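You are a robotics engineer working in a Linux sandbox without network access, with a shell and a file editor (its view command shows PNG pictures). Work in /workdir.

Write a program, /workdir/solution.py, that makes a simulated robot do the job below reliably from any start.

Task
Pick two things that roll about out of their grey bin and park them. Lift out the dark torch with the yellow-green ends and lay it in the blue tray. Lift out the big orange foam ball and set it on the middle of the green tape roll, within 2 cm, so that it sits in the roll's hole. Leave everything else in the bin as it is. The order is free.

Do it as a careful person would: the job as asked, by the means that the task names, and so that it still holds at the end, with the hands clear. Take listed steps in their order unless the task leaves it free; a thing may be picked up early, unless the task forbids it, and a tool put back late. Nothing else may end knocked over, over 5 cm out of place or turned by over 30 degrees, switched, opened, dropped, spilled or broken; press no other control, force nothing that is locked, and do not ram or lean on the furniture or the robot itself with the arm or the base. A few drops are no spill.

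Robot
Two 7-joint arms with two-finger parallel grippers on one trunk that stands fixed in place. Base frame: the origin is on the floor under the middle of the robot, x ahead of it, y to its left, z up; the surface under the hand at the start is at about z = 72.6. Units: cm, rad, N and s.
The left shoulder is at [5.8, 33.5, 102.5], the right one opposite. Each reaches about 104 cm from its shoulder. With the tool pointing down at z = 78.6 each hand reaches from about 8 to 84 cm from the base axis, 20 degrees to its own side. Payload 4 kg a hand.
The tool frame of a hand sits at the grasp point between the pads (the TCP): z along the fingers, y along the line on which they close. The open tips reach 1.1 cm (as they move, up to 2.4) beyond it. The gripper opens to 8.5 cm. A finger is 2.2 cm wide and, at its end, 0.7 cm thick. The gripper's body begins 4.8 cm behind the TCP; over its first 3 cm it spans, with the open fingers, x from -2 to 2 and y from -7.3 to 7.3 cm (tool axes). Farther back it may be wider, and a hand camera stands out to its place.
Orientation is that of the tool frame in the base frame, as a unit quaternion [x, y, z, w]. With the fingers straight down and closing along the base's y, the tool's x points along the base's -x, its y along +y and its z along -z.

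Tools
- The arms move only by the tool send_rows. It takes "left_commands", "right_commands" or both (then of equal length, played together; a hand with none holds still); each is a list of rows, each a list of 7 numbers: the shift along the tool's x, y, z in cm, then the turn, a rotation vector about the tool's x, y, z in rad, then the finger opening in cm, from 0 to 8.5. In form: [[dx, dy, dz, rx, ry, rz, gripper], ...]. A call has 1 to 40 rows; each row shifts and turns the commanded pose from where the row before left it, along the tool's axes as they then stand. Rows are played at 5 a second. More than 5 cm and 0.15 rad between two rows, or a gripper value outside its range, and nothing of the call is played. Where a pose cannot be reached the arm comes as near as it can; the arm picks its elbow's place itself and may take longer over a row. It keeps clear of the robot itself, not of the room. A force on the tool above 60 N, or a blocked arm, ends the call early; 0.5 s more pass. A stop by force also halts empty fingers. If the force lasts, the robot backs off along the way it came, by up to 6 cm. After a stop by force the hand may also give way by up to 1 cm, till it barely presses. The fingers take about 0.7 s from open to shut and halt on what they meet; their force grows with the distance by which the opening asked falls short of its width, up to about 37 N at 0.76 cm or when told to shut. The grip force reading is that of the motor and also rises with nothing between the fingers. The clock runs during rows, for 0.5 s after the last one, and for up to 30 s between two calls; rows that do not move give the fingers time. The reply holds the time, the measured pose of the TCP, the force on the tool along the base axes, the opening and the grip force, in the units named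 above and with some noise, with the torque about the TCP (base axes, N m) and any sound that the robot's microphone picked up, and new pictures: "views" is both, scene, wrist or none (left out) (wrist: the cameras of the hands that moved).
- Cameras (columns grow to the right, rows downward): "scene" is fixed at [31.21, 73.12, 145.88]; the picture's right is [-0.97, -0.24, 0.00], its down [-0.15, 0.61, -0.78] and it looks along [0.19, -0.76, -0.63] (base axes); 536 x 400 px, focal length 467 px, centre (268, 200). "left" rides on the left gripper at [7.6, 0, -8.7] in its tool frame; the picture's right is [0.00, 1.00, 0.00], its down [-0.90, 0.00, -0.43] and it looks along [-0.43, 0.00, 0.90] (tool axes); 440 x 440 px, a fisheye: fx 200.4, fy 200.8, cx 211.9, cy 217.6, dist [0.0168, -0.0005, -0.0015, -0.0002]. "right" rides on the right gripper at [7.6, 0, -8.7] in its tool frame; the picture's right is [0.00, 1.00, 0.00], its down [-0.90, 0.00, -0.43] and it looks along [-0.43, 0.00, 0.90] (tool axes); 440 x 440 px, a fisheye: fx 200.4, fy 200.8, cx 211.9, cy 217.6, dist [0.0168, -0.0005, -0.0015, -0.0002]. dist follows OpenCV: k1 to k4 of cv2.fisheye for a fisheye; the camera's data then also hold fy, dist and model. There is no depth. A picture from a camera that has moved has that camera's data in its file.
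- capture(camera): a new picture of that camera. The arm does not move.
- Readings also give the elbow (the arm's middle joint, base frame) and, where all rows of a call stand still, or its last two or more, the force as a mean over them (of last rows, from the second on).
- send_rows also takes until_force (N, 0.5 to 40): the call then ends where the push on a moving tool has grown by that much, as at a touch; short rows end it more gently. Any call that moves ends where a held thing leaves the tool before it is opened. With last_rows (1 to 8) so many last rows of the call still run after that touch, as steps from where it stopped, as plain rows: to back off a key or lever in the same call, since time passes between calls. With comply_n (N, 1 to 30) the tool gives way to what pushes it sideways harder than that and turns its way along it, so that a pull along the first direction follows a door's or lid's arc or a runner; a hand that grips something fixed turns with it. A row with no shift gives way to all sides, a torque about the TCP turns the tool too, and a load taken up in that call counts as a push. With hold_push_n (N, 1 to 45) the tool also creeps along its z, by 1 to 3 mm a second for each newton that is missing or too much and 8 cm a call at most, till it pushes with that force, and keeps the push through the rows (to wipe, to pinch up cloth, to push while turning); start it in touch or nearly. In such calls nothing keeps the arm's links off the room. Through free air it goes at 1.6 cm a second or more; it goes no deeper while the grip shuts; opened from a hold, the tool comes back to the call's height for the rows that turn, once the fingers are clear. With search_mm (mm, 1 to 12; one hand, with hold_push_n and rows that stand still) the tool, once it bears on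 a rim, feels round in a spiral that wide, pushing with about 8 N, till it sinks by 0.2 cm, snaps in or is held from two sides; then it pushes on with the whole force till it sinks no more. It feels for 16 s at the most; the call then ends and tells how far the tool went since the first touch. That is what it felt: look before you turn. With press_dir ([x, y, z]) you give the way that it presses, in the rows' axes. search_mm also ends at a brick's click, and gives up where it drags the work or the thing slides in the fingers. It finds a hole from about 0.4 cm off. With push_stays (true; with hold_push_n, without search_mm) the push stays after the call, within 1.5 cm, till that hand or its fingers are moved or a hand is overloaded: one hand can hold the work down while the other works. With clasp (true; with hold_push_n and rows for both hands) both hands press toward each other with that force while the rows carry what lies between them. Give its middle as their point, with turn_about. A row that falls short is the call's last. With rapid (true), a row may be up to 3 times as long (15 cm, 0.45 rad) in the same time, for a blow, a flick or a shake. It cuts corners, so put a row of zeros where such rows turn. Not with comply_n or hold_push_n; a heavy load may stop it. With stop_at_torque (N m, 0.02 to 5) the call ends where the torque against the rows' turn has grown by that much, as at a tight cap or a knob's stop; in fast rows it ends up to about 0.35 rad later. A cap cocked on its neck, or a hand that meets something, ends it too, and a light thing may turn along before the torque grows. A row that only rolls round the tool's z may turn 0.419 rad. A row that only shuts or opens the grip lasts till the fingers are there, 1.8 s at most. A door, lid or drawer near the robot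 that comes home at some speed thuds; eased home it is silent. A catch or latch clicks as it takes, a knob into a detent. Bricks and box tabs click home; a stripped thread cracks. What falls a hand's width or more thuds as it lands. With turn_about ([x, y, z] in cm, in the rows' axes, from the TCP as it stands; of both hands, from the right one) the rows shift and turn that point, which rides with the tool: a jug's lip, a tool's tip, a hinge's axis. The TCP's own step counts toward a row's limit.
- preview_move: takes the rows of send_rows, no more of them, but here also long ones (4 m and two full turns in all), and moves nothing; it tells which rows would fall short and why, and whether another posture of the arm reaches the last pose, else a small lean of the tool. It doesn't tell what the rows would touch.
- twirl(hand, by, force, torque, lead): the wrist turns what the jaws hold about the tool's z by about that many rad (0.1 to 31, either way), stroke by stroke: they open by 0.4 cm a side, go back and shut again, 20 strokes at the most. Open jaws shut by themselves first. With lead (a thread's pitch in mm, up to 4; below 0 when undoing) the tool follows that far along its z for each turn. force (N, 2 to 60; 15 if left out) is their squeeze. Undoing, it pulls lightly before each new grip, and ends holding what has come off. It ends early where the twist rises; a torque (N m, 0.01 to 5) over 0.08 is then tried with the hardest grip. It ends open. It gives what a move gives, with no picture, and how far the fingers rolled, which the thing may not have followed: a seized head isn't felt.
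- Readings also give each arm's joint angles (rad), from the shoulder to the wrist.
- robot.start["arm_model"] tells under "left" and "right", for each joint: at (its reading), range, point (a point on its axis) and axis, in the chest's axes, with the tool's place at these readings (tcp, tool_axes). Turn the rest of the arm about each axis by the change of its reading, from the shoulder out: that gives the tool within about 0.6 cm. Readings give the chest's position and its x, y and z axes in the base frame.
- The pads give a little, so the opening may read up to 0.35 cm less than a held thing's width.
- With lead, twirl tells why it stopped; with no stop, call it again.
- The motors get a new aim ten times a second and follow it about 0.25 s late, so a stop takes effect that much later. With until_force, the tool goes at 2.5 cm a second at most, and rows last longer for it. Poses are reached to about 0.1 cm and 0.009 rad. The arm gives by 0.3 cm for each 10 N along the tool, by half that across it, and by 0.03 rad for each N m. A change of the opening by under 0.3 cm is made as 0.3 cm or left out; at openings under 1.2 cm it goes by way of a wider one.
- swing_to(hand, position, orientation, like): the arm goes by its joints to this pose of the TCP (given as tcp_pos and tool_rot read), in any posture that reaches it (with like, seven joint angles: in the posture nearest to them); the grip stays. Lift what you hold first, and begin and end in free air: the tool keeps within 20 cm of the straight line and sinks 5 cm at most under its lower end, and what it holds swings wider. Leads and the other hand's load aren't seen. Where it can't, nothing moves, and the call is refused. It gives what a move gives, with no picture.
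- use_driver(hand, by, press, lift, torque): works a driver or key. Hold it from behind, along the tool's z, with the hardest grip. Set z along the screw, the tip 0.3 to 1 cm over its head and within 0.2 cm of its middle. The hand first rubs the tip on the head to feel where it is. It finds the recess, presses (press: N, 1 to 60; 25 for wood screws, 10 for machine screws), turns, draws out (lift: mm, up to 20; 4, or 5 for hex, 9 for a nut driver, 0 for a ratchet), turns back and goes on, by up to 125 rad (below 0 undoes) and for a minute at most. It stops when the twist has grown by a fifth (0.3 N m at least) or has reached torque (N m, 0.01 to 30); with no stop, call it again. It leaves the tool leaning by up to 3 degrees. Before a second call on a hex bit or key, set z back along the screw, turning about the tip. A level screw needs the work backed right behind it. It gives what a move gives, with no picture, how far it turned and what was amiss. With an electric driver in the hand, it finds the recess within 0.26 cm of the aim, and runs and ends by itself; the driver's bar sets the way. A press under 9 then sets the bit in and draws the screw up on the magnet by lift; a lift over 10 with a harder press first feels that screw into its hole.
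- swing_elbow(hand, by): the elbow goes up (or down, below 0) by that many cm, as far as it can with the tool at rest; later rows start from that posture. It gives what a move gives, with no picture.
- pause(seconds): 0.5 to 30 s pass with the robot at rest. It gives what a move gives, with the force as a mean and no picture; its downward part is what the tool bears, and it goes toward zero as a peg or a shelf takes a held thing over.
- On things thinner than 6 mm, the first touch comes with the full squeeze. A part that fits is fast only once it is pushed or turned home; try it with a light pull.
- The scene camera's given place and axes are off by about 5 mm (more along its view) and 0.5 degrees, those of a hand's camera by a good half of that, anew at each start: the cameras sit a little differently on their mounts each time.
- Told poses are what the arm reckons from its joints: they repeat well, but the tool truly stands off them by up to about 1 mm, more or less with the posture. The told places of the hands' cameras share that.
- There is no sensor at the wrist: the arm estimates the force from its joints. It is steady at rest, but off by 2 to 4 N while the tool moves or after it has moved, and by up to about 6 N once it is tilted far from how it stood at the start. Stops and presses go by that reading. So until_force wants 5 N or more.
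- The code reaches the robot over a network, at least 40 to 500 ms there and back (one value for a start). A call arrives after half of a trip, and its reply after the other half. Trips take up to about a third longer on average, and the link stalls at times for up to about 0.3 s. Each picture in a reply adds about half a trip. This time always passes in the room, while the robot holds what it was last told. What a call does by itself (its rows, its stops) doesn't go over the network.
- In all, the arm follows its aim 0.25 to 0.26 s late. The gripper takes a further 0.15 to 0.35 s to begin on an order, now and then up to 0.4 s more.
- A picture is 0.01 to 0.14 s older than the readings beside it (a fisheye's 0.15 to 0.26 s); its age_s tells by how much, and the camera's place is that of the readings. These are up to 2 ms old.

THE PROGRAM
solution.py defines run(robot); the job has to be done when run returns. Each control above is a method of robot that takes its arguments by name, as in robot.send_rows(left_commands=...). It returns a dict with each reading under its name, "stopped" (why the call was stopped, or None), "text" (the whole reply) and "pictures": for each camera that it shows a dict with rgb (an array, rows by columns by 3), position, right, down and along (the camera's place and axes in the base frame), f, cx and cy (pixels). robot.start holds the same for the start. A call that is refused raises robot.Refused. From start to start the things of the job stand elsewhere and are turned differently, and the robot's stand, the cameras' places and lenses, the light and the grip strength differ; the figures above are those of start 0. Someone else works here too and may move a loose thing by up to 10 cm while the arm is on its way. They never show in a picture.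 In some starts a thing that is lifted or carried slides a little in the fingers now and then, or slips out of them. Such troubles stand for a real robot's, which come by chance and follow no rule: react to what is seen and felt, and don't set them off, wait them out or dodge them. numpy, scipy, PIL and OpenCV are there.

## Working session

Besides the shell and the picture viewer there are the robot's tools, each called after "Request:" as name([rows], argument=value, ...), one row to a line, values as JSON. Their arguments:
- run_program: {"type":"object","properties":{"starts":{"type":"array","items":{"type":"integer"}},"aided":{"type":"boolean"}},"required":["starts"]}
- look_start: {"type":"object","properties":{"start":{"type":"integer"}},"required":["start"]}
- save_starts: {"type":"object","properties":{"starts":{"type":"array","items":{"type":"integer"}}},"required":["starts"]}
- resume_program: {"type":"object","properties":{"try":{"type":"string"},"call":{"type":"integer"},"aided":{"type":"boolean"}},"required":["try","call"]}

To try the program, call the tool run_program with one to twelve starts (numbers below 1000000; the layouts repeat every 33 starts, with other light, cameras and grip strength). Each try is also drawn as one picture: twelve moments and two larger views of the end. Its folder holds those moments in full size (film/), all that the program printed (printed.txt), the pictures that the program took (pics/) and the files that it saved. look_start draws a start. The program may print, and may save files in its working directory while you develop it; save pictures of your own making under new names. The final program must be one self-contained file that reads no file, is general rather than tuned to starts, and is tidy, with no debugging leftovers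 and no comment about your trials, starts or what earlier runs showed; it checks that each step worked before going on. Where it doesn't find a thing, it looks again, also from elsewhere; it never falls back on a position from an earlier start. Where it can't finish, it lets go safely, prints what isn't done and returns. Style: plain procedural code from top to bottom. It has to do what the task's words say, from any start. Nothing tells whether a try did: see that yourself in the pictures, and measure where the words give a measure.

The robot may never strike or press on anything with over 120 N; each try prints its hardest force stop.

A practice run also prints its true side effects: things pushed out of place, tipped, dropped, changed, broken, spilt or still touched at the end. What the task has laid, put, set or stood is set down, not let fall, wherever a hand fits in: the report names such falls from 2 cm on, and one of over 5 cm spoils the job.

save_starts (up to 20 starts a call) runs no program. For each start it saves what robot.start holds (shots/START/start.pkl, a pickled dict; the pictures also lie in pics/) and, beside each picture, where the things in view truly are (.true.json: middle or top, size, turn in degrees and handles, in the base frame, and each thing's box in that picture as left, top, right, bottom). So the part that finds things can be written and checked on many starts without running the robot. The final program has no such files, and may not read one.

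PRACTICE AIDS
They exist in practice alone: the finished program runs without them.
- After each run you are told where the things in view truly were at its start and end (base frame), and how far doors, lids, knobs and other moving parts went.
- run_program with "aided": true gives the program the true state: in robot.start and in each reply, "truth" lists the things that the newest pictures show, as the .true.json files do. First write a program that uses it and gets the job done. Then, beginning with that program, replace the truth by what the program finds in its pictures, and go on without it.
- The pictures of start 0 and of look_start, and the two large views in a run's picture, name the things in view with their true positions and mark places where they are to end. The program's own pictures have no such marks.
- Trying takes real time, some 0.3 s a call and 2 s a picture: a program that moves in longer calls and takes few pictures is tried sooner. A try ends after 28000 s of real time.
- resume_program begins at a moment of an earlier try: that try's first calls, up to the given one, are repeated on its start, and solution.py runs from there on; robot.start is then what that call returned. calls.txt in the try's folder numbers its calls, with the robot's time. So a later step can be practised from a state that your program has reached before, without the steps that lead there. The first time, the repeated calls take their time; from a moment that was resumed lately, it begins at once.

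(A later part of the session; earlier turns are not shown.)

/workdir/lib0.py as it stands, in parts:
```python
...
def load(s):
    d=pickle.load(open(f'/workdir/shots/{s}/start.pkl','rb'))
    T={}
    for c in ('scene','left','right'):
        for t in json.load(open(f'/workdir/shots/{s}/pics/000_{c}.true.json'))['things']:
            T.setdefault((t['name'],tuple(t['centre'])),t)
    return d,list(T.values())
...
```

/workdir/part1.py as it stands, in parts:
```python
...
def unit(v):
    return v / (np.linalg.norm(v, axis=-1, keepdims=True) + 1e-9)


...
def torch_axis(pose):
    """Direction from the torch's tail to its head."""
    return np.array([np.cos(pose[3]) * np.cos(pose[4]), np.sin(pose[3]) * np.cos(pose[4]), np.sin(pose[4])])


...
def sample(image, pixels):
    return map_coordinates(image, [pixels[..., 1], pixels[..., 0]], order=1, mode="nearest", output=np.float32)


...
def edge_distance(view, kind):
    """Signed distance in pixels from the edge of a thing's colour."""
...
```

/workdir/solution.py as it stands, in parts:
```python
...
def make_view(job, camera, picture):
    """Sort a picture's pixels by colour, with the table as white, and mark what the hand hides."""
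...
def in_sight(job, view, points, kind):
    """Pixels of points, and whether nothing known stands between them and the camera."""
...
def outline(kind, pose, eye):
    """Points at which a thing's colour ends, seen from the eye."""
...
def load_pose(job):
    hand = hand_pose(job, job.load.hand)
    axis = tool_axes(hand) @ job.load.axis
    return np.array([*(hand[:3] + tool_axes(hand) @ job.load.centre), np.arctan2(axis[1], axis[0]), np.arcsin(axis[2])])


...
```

```bash
cd /workdir; grep -v "^   move" runs/004_start9/printed.txt | head -30 | cut -c1-230; echo ...; grep -v "^   move" runs/004_start9/printed.txt | grep -A42 "^torch" | cut -c1-230
```

```text
   bin [75.9   6.03 84.49  0.    0.  ] (0.65, 1.0, 1.0)
   #0 left tray [34.05 18.65 76.   -0.34  0.  ] (1.0, 1.0, 1.0) ('truth', [34.3, 18.8, 74.0], 70.0)
   #0 left torch [70.24 22.76 75.63 -0.07 -0.06] (1.0, 0.95, 0.85) ('truth', [70.7, 23.0, 75.3], -4.0)
   #0 right roll [ 42.35 -10.7   73.9    0.     0.  ] (1.0, 1.0, 1.0) ('truth', [42.6, -10.7, 72.9], 119.0)
   #0 right ball [ 91.56 -11.72  76.3    0.     0.  ] (1.0, 1.0, 1.0) ('truth', [92.0, -11.8, 76.3], -141.0)
t8 r [ 38.03 -55.07 102.16  -0.     0.    -0.3 ] F [-0.5, 2.7, 0.7] w 8.53 0.1 
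t14 l [ 62.22  22.73 103.02  -0.    -0.    -0.09] F [1.6, 0.6, -1.9] w 8.53 0.1 
   #1 left torch [70.98 22.91 74.31 -0.07  0.16] (1.0, 1.0, 0.85) ('truth', [70.7, 23.0, 75.3], -4.0)
   bin [75.94  6.   84.47  0.    0.  ] (0.61, 1.0, 1.0)
t17 l [ 62.19  22.76 103.02  -0.    -0.    -0.09] F [1.6, 0.8, -1.9] w 6.05 0.0 
attempt failed
t18 l [ 63.01  22.88 102.97  -0.     0.01  -0.08] F [2.4, -0.2, 1.0] w 6.05 0.1 
   #2 left torch [70.97 22.87 74.62 -0.07  0.18] (1.0, 1.0, 0.85) ('truth', [70.7, 23.0, 75.3], -4.0)
   bin [75.95  6.   84.44  0.    0.  ] (0.6, 0.99, 1.0)
t20 l [ 62.99  22.88 102.99  -0.     0.01  -0.08] F [2.3, -0.1, 1.4] w 6.05 0.1 
   plan torch [70.19 22.92 75.69 -0.01 -0.08 -0.07] cost 2.68 gap 1.0 reach 62.6 clutter [0.]
t22 l [68.88 23.14 92.94 -0.   -0.08 -0.07] F [1.4, 2.3, -0.3] w 6.05 0.1 
   #3 left torch [70.73 22.84 74.84 -0.07  0.11] (1.0, 1.0, 0.85) ('truth', [70.7, 23.0, 75.3], -4.0)
   plan torch [70.03 22.89 75.97 -0.   -0.01 -0.07] cost 1.81 gap 1.2 reach 64.8 clutter [0.]
t29 l [70.04 22.79 81.52  0.   -0.01 -0.07] F [1.0, 0.3, 0.2] w 6.05 0.1 
   #4 left torch [70.6  22.83 74.98 -0.07  0.07] (1.0, 1.0, 0.85) ('truth', [70.7, 23.0, 75.3], -4.0)
t33 l [69.84 22.96 76.1  -0.01 -0.01 -0.07] F [1.0, 0.3, -0.5] w 6.05 0.1 
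   #5 left torch [70.49 22.9  75.07 -0.07  0.05] (1.0, 0.97, 0.85) ('truth', [70.7, 23.0, 75.3], -4.0)
t36 l [69.82 22.96 76.19 -0.01 -0.01 -0.07] F [-0.5, 0.5, 0.4] w 3.65 34.6 
   in hand [-0.   -0.06  0.02  0.    0.01] 1.0 0.97
t39 l [69.98 22.85 80.5   0.   -0.01 -0.07] F [1.5, -0.6, -2.3] w 2.05 0.1 stopped in row 7 (left hand): the held thing left the tool; the commanded pose is now the measured one stopped in row 7 (left hand): the held thing left th
   in hand [-0.89  0.47 -3.85  0.05 -0.14] 0.73 0.96
attempt failed
t41 l [69.98 22.85 80.51  0.   -0.01 -0.07] F [1.6, -0.4, -2.3] w 6.05 0.0 
t44 l [ 61.72  22.86 102.98  -0.     0.    -0.09] F [2.6, 0.2, -3.9] w 6.05 0.0 
...
torch False
t63 l [ 38.07  55.03 102.03  -0.     0.     0.3 ] F [2.5, -0.4, -0.6] w 6.05 0.0 
t68 r [ 74.04 -11.72 102.85   0.1   -0.33   0.15] F [-1.8, 0.3, -0.3] w 8.53 0.1 
   #13 right ball [ 92.34 -11.8   76.3    0.     0.  ] (1.0, 1.0, 1.0) ('truth', [92.0, -11.8, 76.3], -141.0)
   bin [75.92  6.   84.32  0.    0.  ] (0.69, 1.0, 1.0)
t69 r [ 74.02 -11.76 102.9    0.11  -0.33   0.15] F [-1.7, 0.0, 0.2] w 8.53 0.1 
   plan ball [ 91.92 -11.8   76.86  -0.    -0.64   0.74] cost 3.65 gap 1.4 reach 70.7 clutter [0.34]
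t72 r [ 79.83 -11.78  92.95  -0.    -0.64   0.74] F [-4.2, -0.6, 0.7] w 8.53 0.1 
   #14 right ball [ 92.26 -11.74  76.3    0.     0.  ] (1.0, 1.0, 1.0) ('truth', [92.0, -11.8, 76.3], -141.0)
   plan ball [ 91.85 -11.74  76.87  -0.    -0.64   0.74] cost 2.73 gap 1.4 reach 70.6 clutter [0.]
t80 r [ 88.58 -11.81  81.21  -0.01  -0.64   0.74] F [-2.2, 0.7, 1.0] w 8.53 0.2 
   #15 right ball [ 92.1  -11.69  76.32   0.     0.  ] (1.0, 1.0, 1.0) ('truth', [92.0, -11.8, 76.3], -141.0)
t84 r [ 91.64 -11.74  76.99   0.01  -0.64   0.75] F [-2.8, 0.2, 1.7] w 8.53 0.1 
   #16 right ball [ 92.08 -11.68  76.31   0.     0.  ] (1.0, 1.0, 1.0) ('truth', [92.0, -11.8, 76.3], -141.0)
t87 r [ 91.64 -11.74  76.89   0.01  -0.64   0.75] F [-2.1, 0.1, 0.5] w 5.72 3.4 
   in hand [ 0.15 -0.11 -0.49  0.    0.  ] 0.65 0.85
t89 r [ 91.72 -11.66  81.38   0.    -0.64   0.74] F [-1.0, -0.9, -1.5] w 5.72 3.8 
t92 r [ 79.69 -11.64  93.05  -0.    -0.64   0.74] F [-1.9, 0.4, 0.1] w 5.72 3.5 
   in hand [ 0.01  0.   -0.15  0.    0.  ] 0.68 0.89
   plan roll [ 42.11 -10.58  78.08  -0.    -0.32   0.55] cost 0.16 gap 3.4 reach 35.0 clutter [0.]
t97 r [ 37.12 -10.59  93.07   0.    -0.32   0.56] F [-0.2, -1.1, 0.5] w 5.72 4.1 
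   in hand [-0.1   0.05  0.    0.    0.  ] 0.68 0.85
   #19 right roll [ 42.82 -10.61  73.9    0.     0.  ] (1.0, 1.0, 1.0) ('truth', [42.6, -10.7, 72.9], 119.0)
   plan roll [ 42.64 -10.46  78.07  -0.    -0.32   0.55] cost 0.22 gap 3.0 reach 35.4 clutter [0.]
t103 r [ 41.27 -10.52  82.36  -0.    -0.32   0.54] F [-1.5, 1.0, 0.0] w 5.72 3.5 
   in hand [-0.09  0.04 -0.12  0.    0.  ] 0.68 0.89
   #20 right roll [ 42.68 -10.64  73.89   0.     0.  ] (0.36, 1.0, 1.0) ('truth', [42.6, -10.7, 72.9], 119.0)
t109 r [ 42.54 -10.48  77.29  -0.    -0.32   0.55] F [-2.6, 0.9, -1.1] w 5.72 3.6 
   in hand [-0.01  0.17  0.09  0.    0.  ] 0.68 0.89
   touch at -0.8756761279376803
   #21 right roll None  ('truth', [42.6, -10.7, 72.9], 119.0)
t112 r [ 37.28 -10.43  93.08  -0.    -0.32   0.55] F [0.3, 1.6, -0.4] w 5.72 3.4 
   in hand [-0.04  0.07 -0.08  0.    0.  ] 0.68 0.85
   #22 right roll [ 42.85 -10.55  73.89   0.     0.  ] (1.0, 1.0, 1.0) ('truth', [42.6, -10.7, 72.9], 119.0)
   plan roll [ 42.66 -10.48  78.13  -0.    -0.32   0.3 ] cost 0.17 gap 3.4 reach 35.5 clutter [0.]
t114 r [ 37.79 -10.48  93.01   0.    -0.32   0.29] F [-1.7, 0.0, -1.3] w 5.67 3.7 
   in hand [-0.04  0.05  0.01  0.    0.  ] 0.65 0.85
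   #23 right roll [ 42.83 -10.66  73.89   0.     0.  ] (0.93, 1.0, 1.0) ('truth', [42.6, -10.7, 72.9], 119.0)
   plan roll [ 42.66 -10.57  78.12  -0.    -0.32   0.3 ] cost 0.17 gap 3.4 reach 35.4 clutter [0.]
t121 r [ 41.21 -10.6   82.37  -0.    -0.32   0.3 ] F [-1.5, 0.6, -0.3] w 5.72 3.5 
   in hand [-0.03  0.09  0.    0.    0.  ] 0.62 0.92
   #24 right roll [ 42.75 -10.64  73.89   0.     0.  ] (0.34, 1.0, 1.0) ('truth', [42.6, -10.7, 72.9], 119.0)
t126 r [ 42.67 -10.55  77.3    0.    -0.32   0.3 ] F [0.7, 0.4, -0.8] w 5.67 3.8 
```

View /workdir/runs/004_start9/film.png

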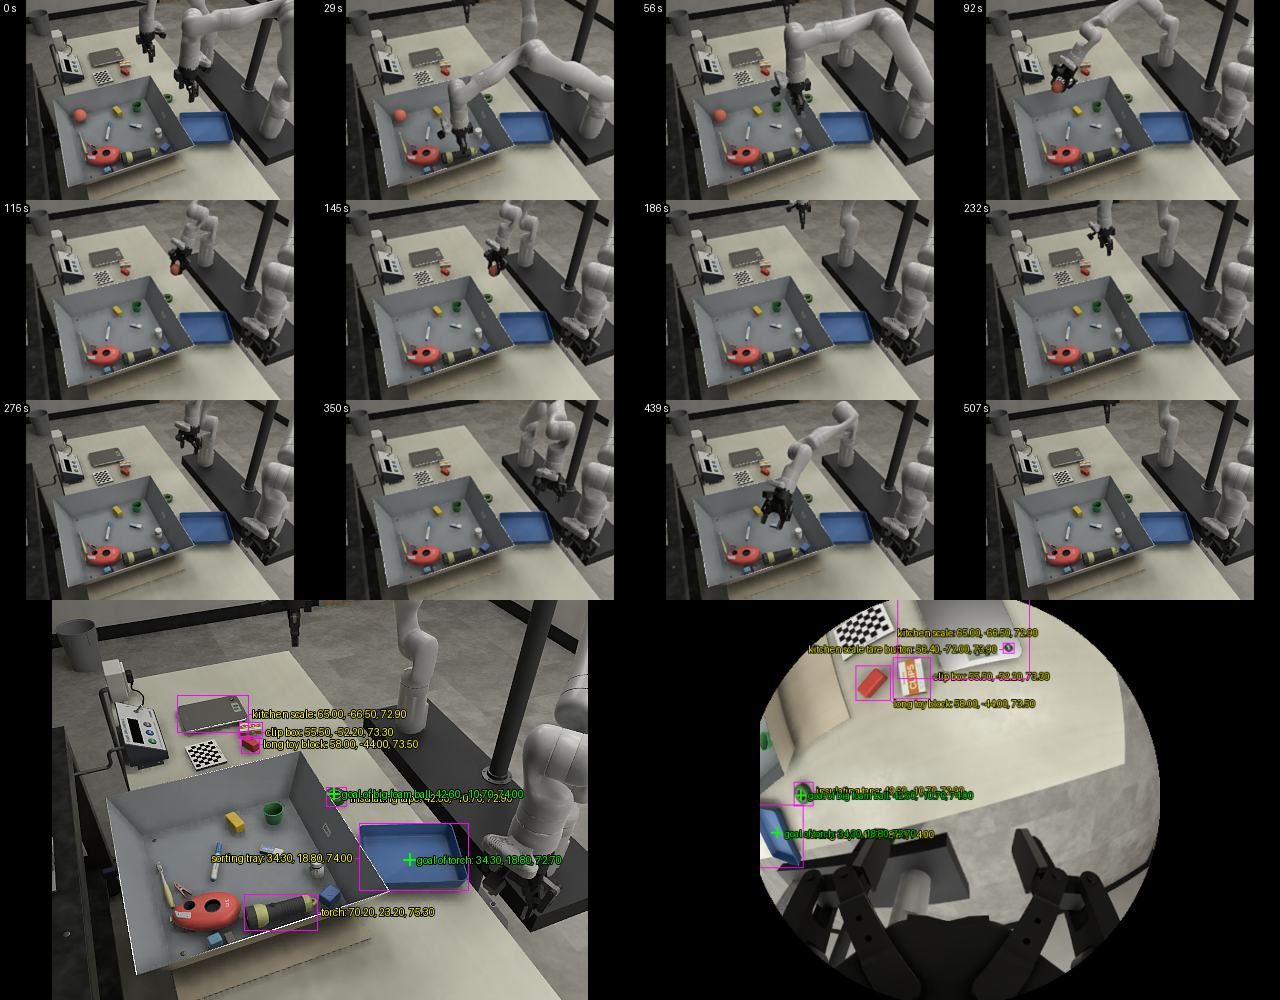

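```bash
cd /workdir; cat > dv.py <<'E'
import sys,pickle,importlib
import solution as S
from solution import *
def loadlook(run,n,cam=None):
    keep,camera,pics=pickle.load(open(f'/workdir/runs/{run}/look{n:03d}.pkl','rb'))
    job=SimpleNamespace(**keep);job.views=[];job.aim=None;job.count=n
    camera=cam or camera
    return job,make_view(job,camera,pics[camera])
def draw(job,v,kinds=(),mask=None,K=2,poses={}):
    im=v['rgb'][...,::-1].copy()
    im=cv2.resize(im,None,fx=K,fy=K,interpolation=cv2.INTER_CUBIC)
    def cont(m,col):
        cs,_=cv2.findContours(cv2.resize(m.astype(np.uint8),None,fx=K,fy=K,interpolation=cv2.INTER_NEAREST),cv2.RETR_LIST,cv2.CHAIN_APPROX_NONE);cv2.drawContours(im,cs,-1,col,1)
    cont(v['hidden'],(255,0,255))
    if mask: cont(v['masks'][mask],(255,255,0))
    for k in kinds:
        q=poses.get(k,load_pose(job) if job.load and job.load.kind==k else job.seen.get(k))
        if q is None: continue
        px,ok=in_sight(job,v,outline(k,q,v['position']),k)
        for p,o in zip(px,ok): cv2.circle(im,tuple(((p+.5)*K).astype(int)),2,(0,255,0) if o else (0,0,255),-1)
    return im
def sheet(L,cols=3,f='/tmp/a.png'):
    h=max(i.shape[0] for i in L);w=max(i.shape[1] for i in L)
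    L=[cv2.copyMakeBorder(i,0,h-i.shape[0],0,w-i.shape[1],0) for i in L];L+=[L[0]*0]*(-len(L)%cols)
    cv2.imwrite(f,np.vstack([np.hstack(L[i:i+cols]) for i in range(0,len(L),cols)]))
E
python3 -c "
from dv import *
L=[]
for n,k,m in ((5,['torch'],'torch'),(7,['torch'],'torch'),(16,['ball'],'ball'),(18,['ball'],'ball'),(20,['ball','roll'],'roll'),(21,['ball','roll'],'roll')):
    j,v=loadlook('004_start9',n);L.append(draw(j,v,k,m)[100:800,150:700])
sheet(L)
"
```

```text
(no output)
```

View /tmp/a.png

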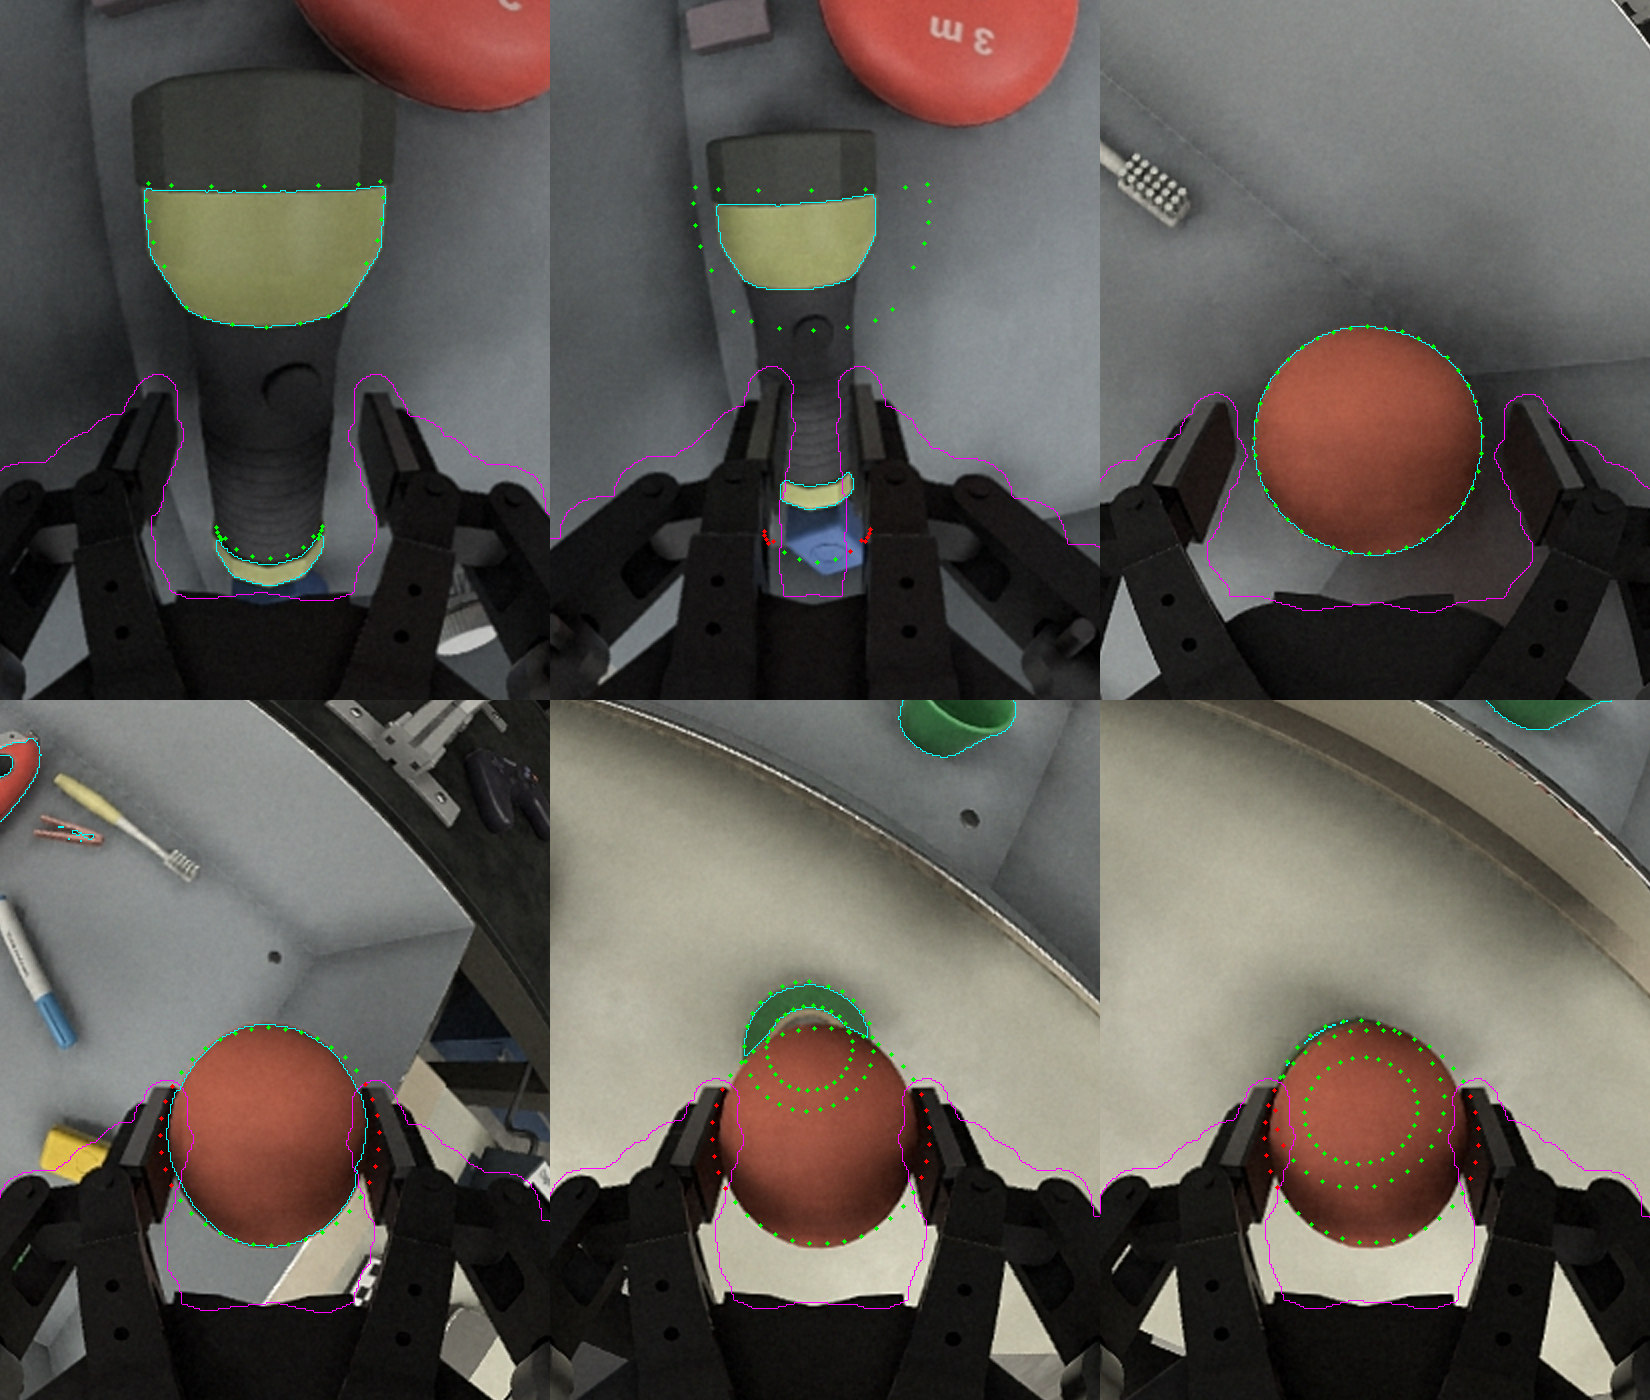

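```bash
cd /workdir; cat > ttorch.py <<'E'
from dv import *
import tvis
from lib0 import load
from scipy.optimize import least_squares
D=[]
for n in (1,2,3,4,5):
    j,v=loadlook('004_start9',n);D.append((j,v,np.array([70.7,23,75.3,np.radians(-4),0.045])))
def out(pose,eye,m):
    s1,s2,s3,r1,r2,r3,rt,ra,rb,rc=m
    axis = torch_axis(pose);across = unit(np.cross(axis, eye - pose[:3]));facing = np.cross(across, axis)
    seams = [(s, r, turn) for s, r in ((s1,r1), (s2,r2), (s3,r3)) for turn in np.linspace(-1.0, 1.0, 7)]
    flanks = [(s, r, sd*np.arccos(r/max(np.linalg.norm(np.cross(axis,eye-pose[:3])),3))) for sd in (-1,1) for s, r in
              ((-6.6, rt), (-6.3, rt), (-6.0, rt), (-5.7, rt), (4.3, ra), (4.9, rb), (5.5, rc), (6.0, rc))]
    s, r, turn = np.array(seams + flanks).T[:, :, None]
    return pose[:3] + s * axis + r * (np.cos(turn) * facing + np.sin(turn) * across)
m0=np.array([-5.4,3.7,6.5,1.9,2.1,2.65,2.03,2.35,2.6,2.65])
def res(x):
    o=[]
    for j,v,q in D:
        q=q+[*x[10:12],x[12],x[13],x[14]]
        px,ok=in_sight(j,v,out(q,v['position'],x[:10]),'torch')
        o.append(sample(edge_distance(v,'torch'),px).astype(float)*ok)
    return np.concatenate(o+[(x[:10]-m0)/.3,x[10:]/[.1,.3,.05,.02,.02]])
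def jac(x):
    r=res(x);return np.column_stack([(res(x+np.eye(15)[i]*h)-r)/h for i,h in enumerate([.02]*13+[.002]*2)])
r=least_squares(res,np.r_[m0,np.zeros(5)],jac,loss='soft_l1')
np.set_printoptions(precision=3);print(r.x);print(np.round(r.fun[:-15].reshape(5,-1),1))
E
python3 ttorch.py
```

```text
[-4.982  3.584  6.3    1.917  1.983  2.695  2.048  2.376  2.605  2.62  -0.01  -0.164  0.043  0.003 -0.007]
[[ 0.1 -0.2 -0.4 -0.3 -0.1 -0.   0.2 -0.3  0.1 -0.  -0.3 -0.3 -0.2 -0.  -0.  -0.9 -0.5 -1.  -1.  -1.  -0.5  0.3 -0.3 -0.4 -0.4 -0.3 -0.4 -0.3 -0.2  0.8  0.3  0.3  0.3  0.1  0.3  0.3  0.3]
 [-0.  -0.5  0.1  0.2 -0.5 -0.2  0.4 -0.  -0.4 -0.6  0.2  0.1  0.2  0.4 -0.2 -1.1 -0.7 -1.4 -0.5 -0.8 -0.5  0.6  0.  -0.1 -0.  -0.4 -0.1 -0.5 -0.4  0.9  0.2 -0.2  0.   0.   0.4 -0.4 -0.4]
 [ 0.7  0.3  0.1  0.2  0.1  0.1  0.1  0.2 -0.4 -0.3 -0.2 -0.3 -0.3  0.1 -0.4 -0.5 -1.3 -1.2 -1.2 -0.8 -0.3  0.1  0.   0.1  0.2 -0.3 -0.   0.1  0.2  0.3  0.2  0.3  0.4  0.2 -0.2 -0.1 -0. ]
 [-0.2  0.4 -0.1 -0.1 -0.1 -0.1 -0.5  0.2  0.3  0.4 -0.2  0.2  0.2  0.1  0.2 -0.3 -0.5 -0.5 -0.2 -0.8 -0.5  0.2 -0.4 -0.4  0.1  0.3  0.3  0.   0.4 -0.3 -0.5 -0.3  0.   0.2 -0.2  0.2 -0.4]
 [ 0.5  0.4  0.   0.2 -0.2 -0.1 -0.6 -0.5  0.1 -0.2 -0.2  0.4  0.1  0.1  1.3  0.5  0.3  1.5  0.8  0.4  1.1  0.1 -0.1  0.4  1.6 -0.2  0.2  0.1  0.1 -0.2 -0.5 -0.5 -0.   0.1 -0.2  0.  -0.1]]
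```

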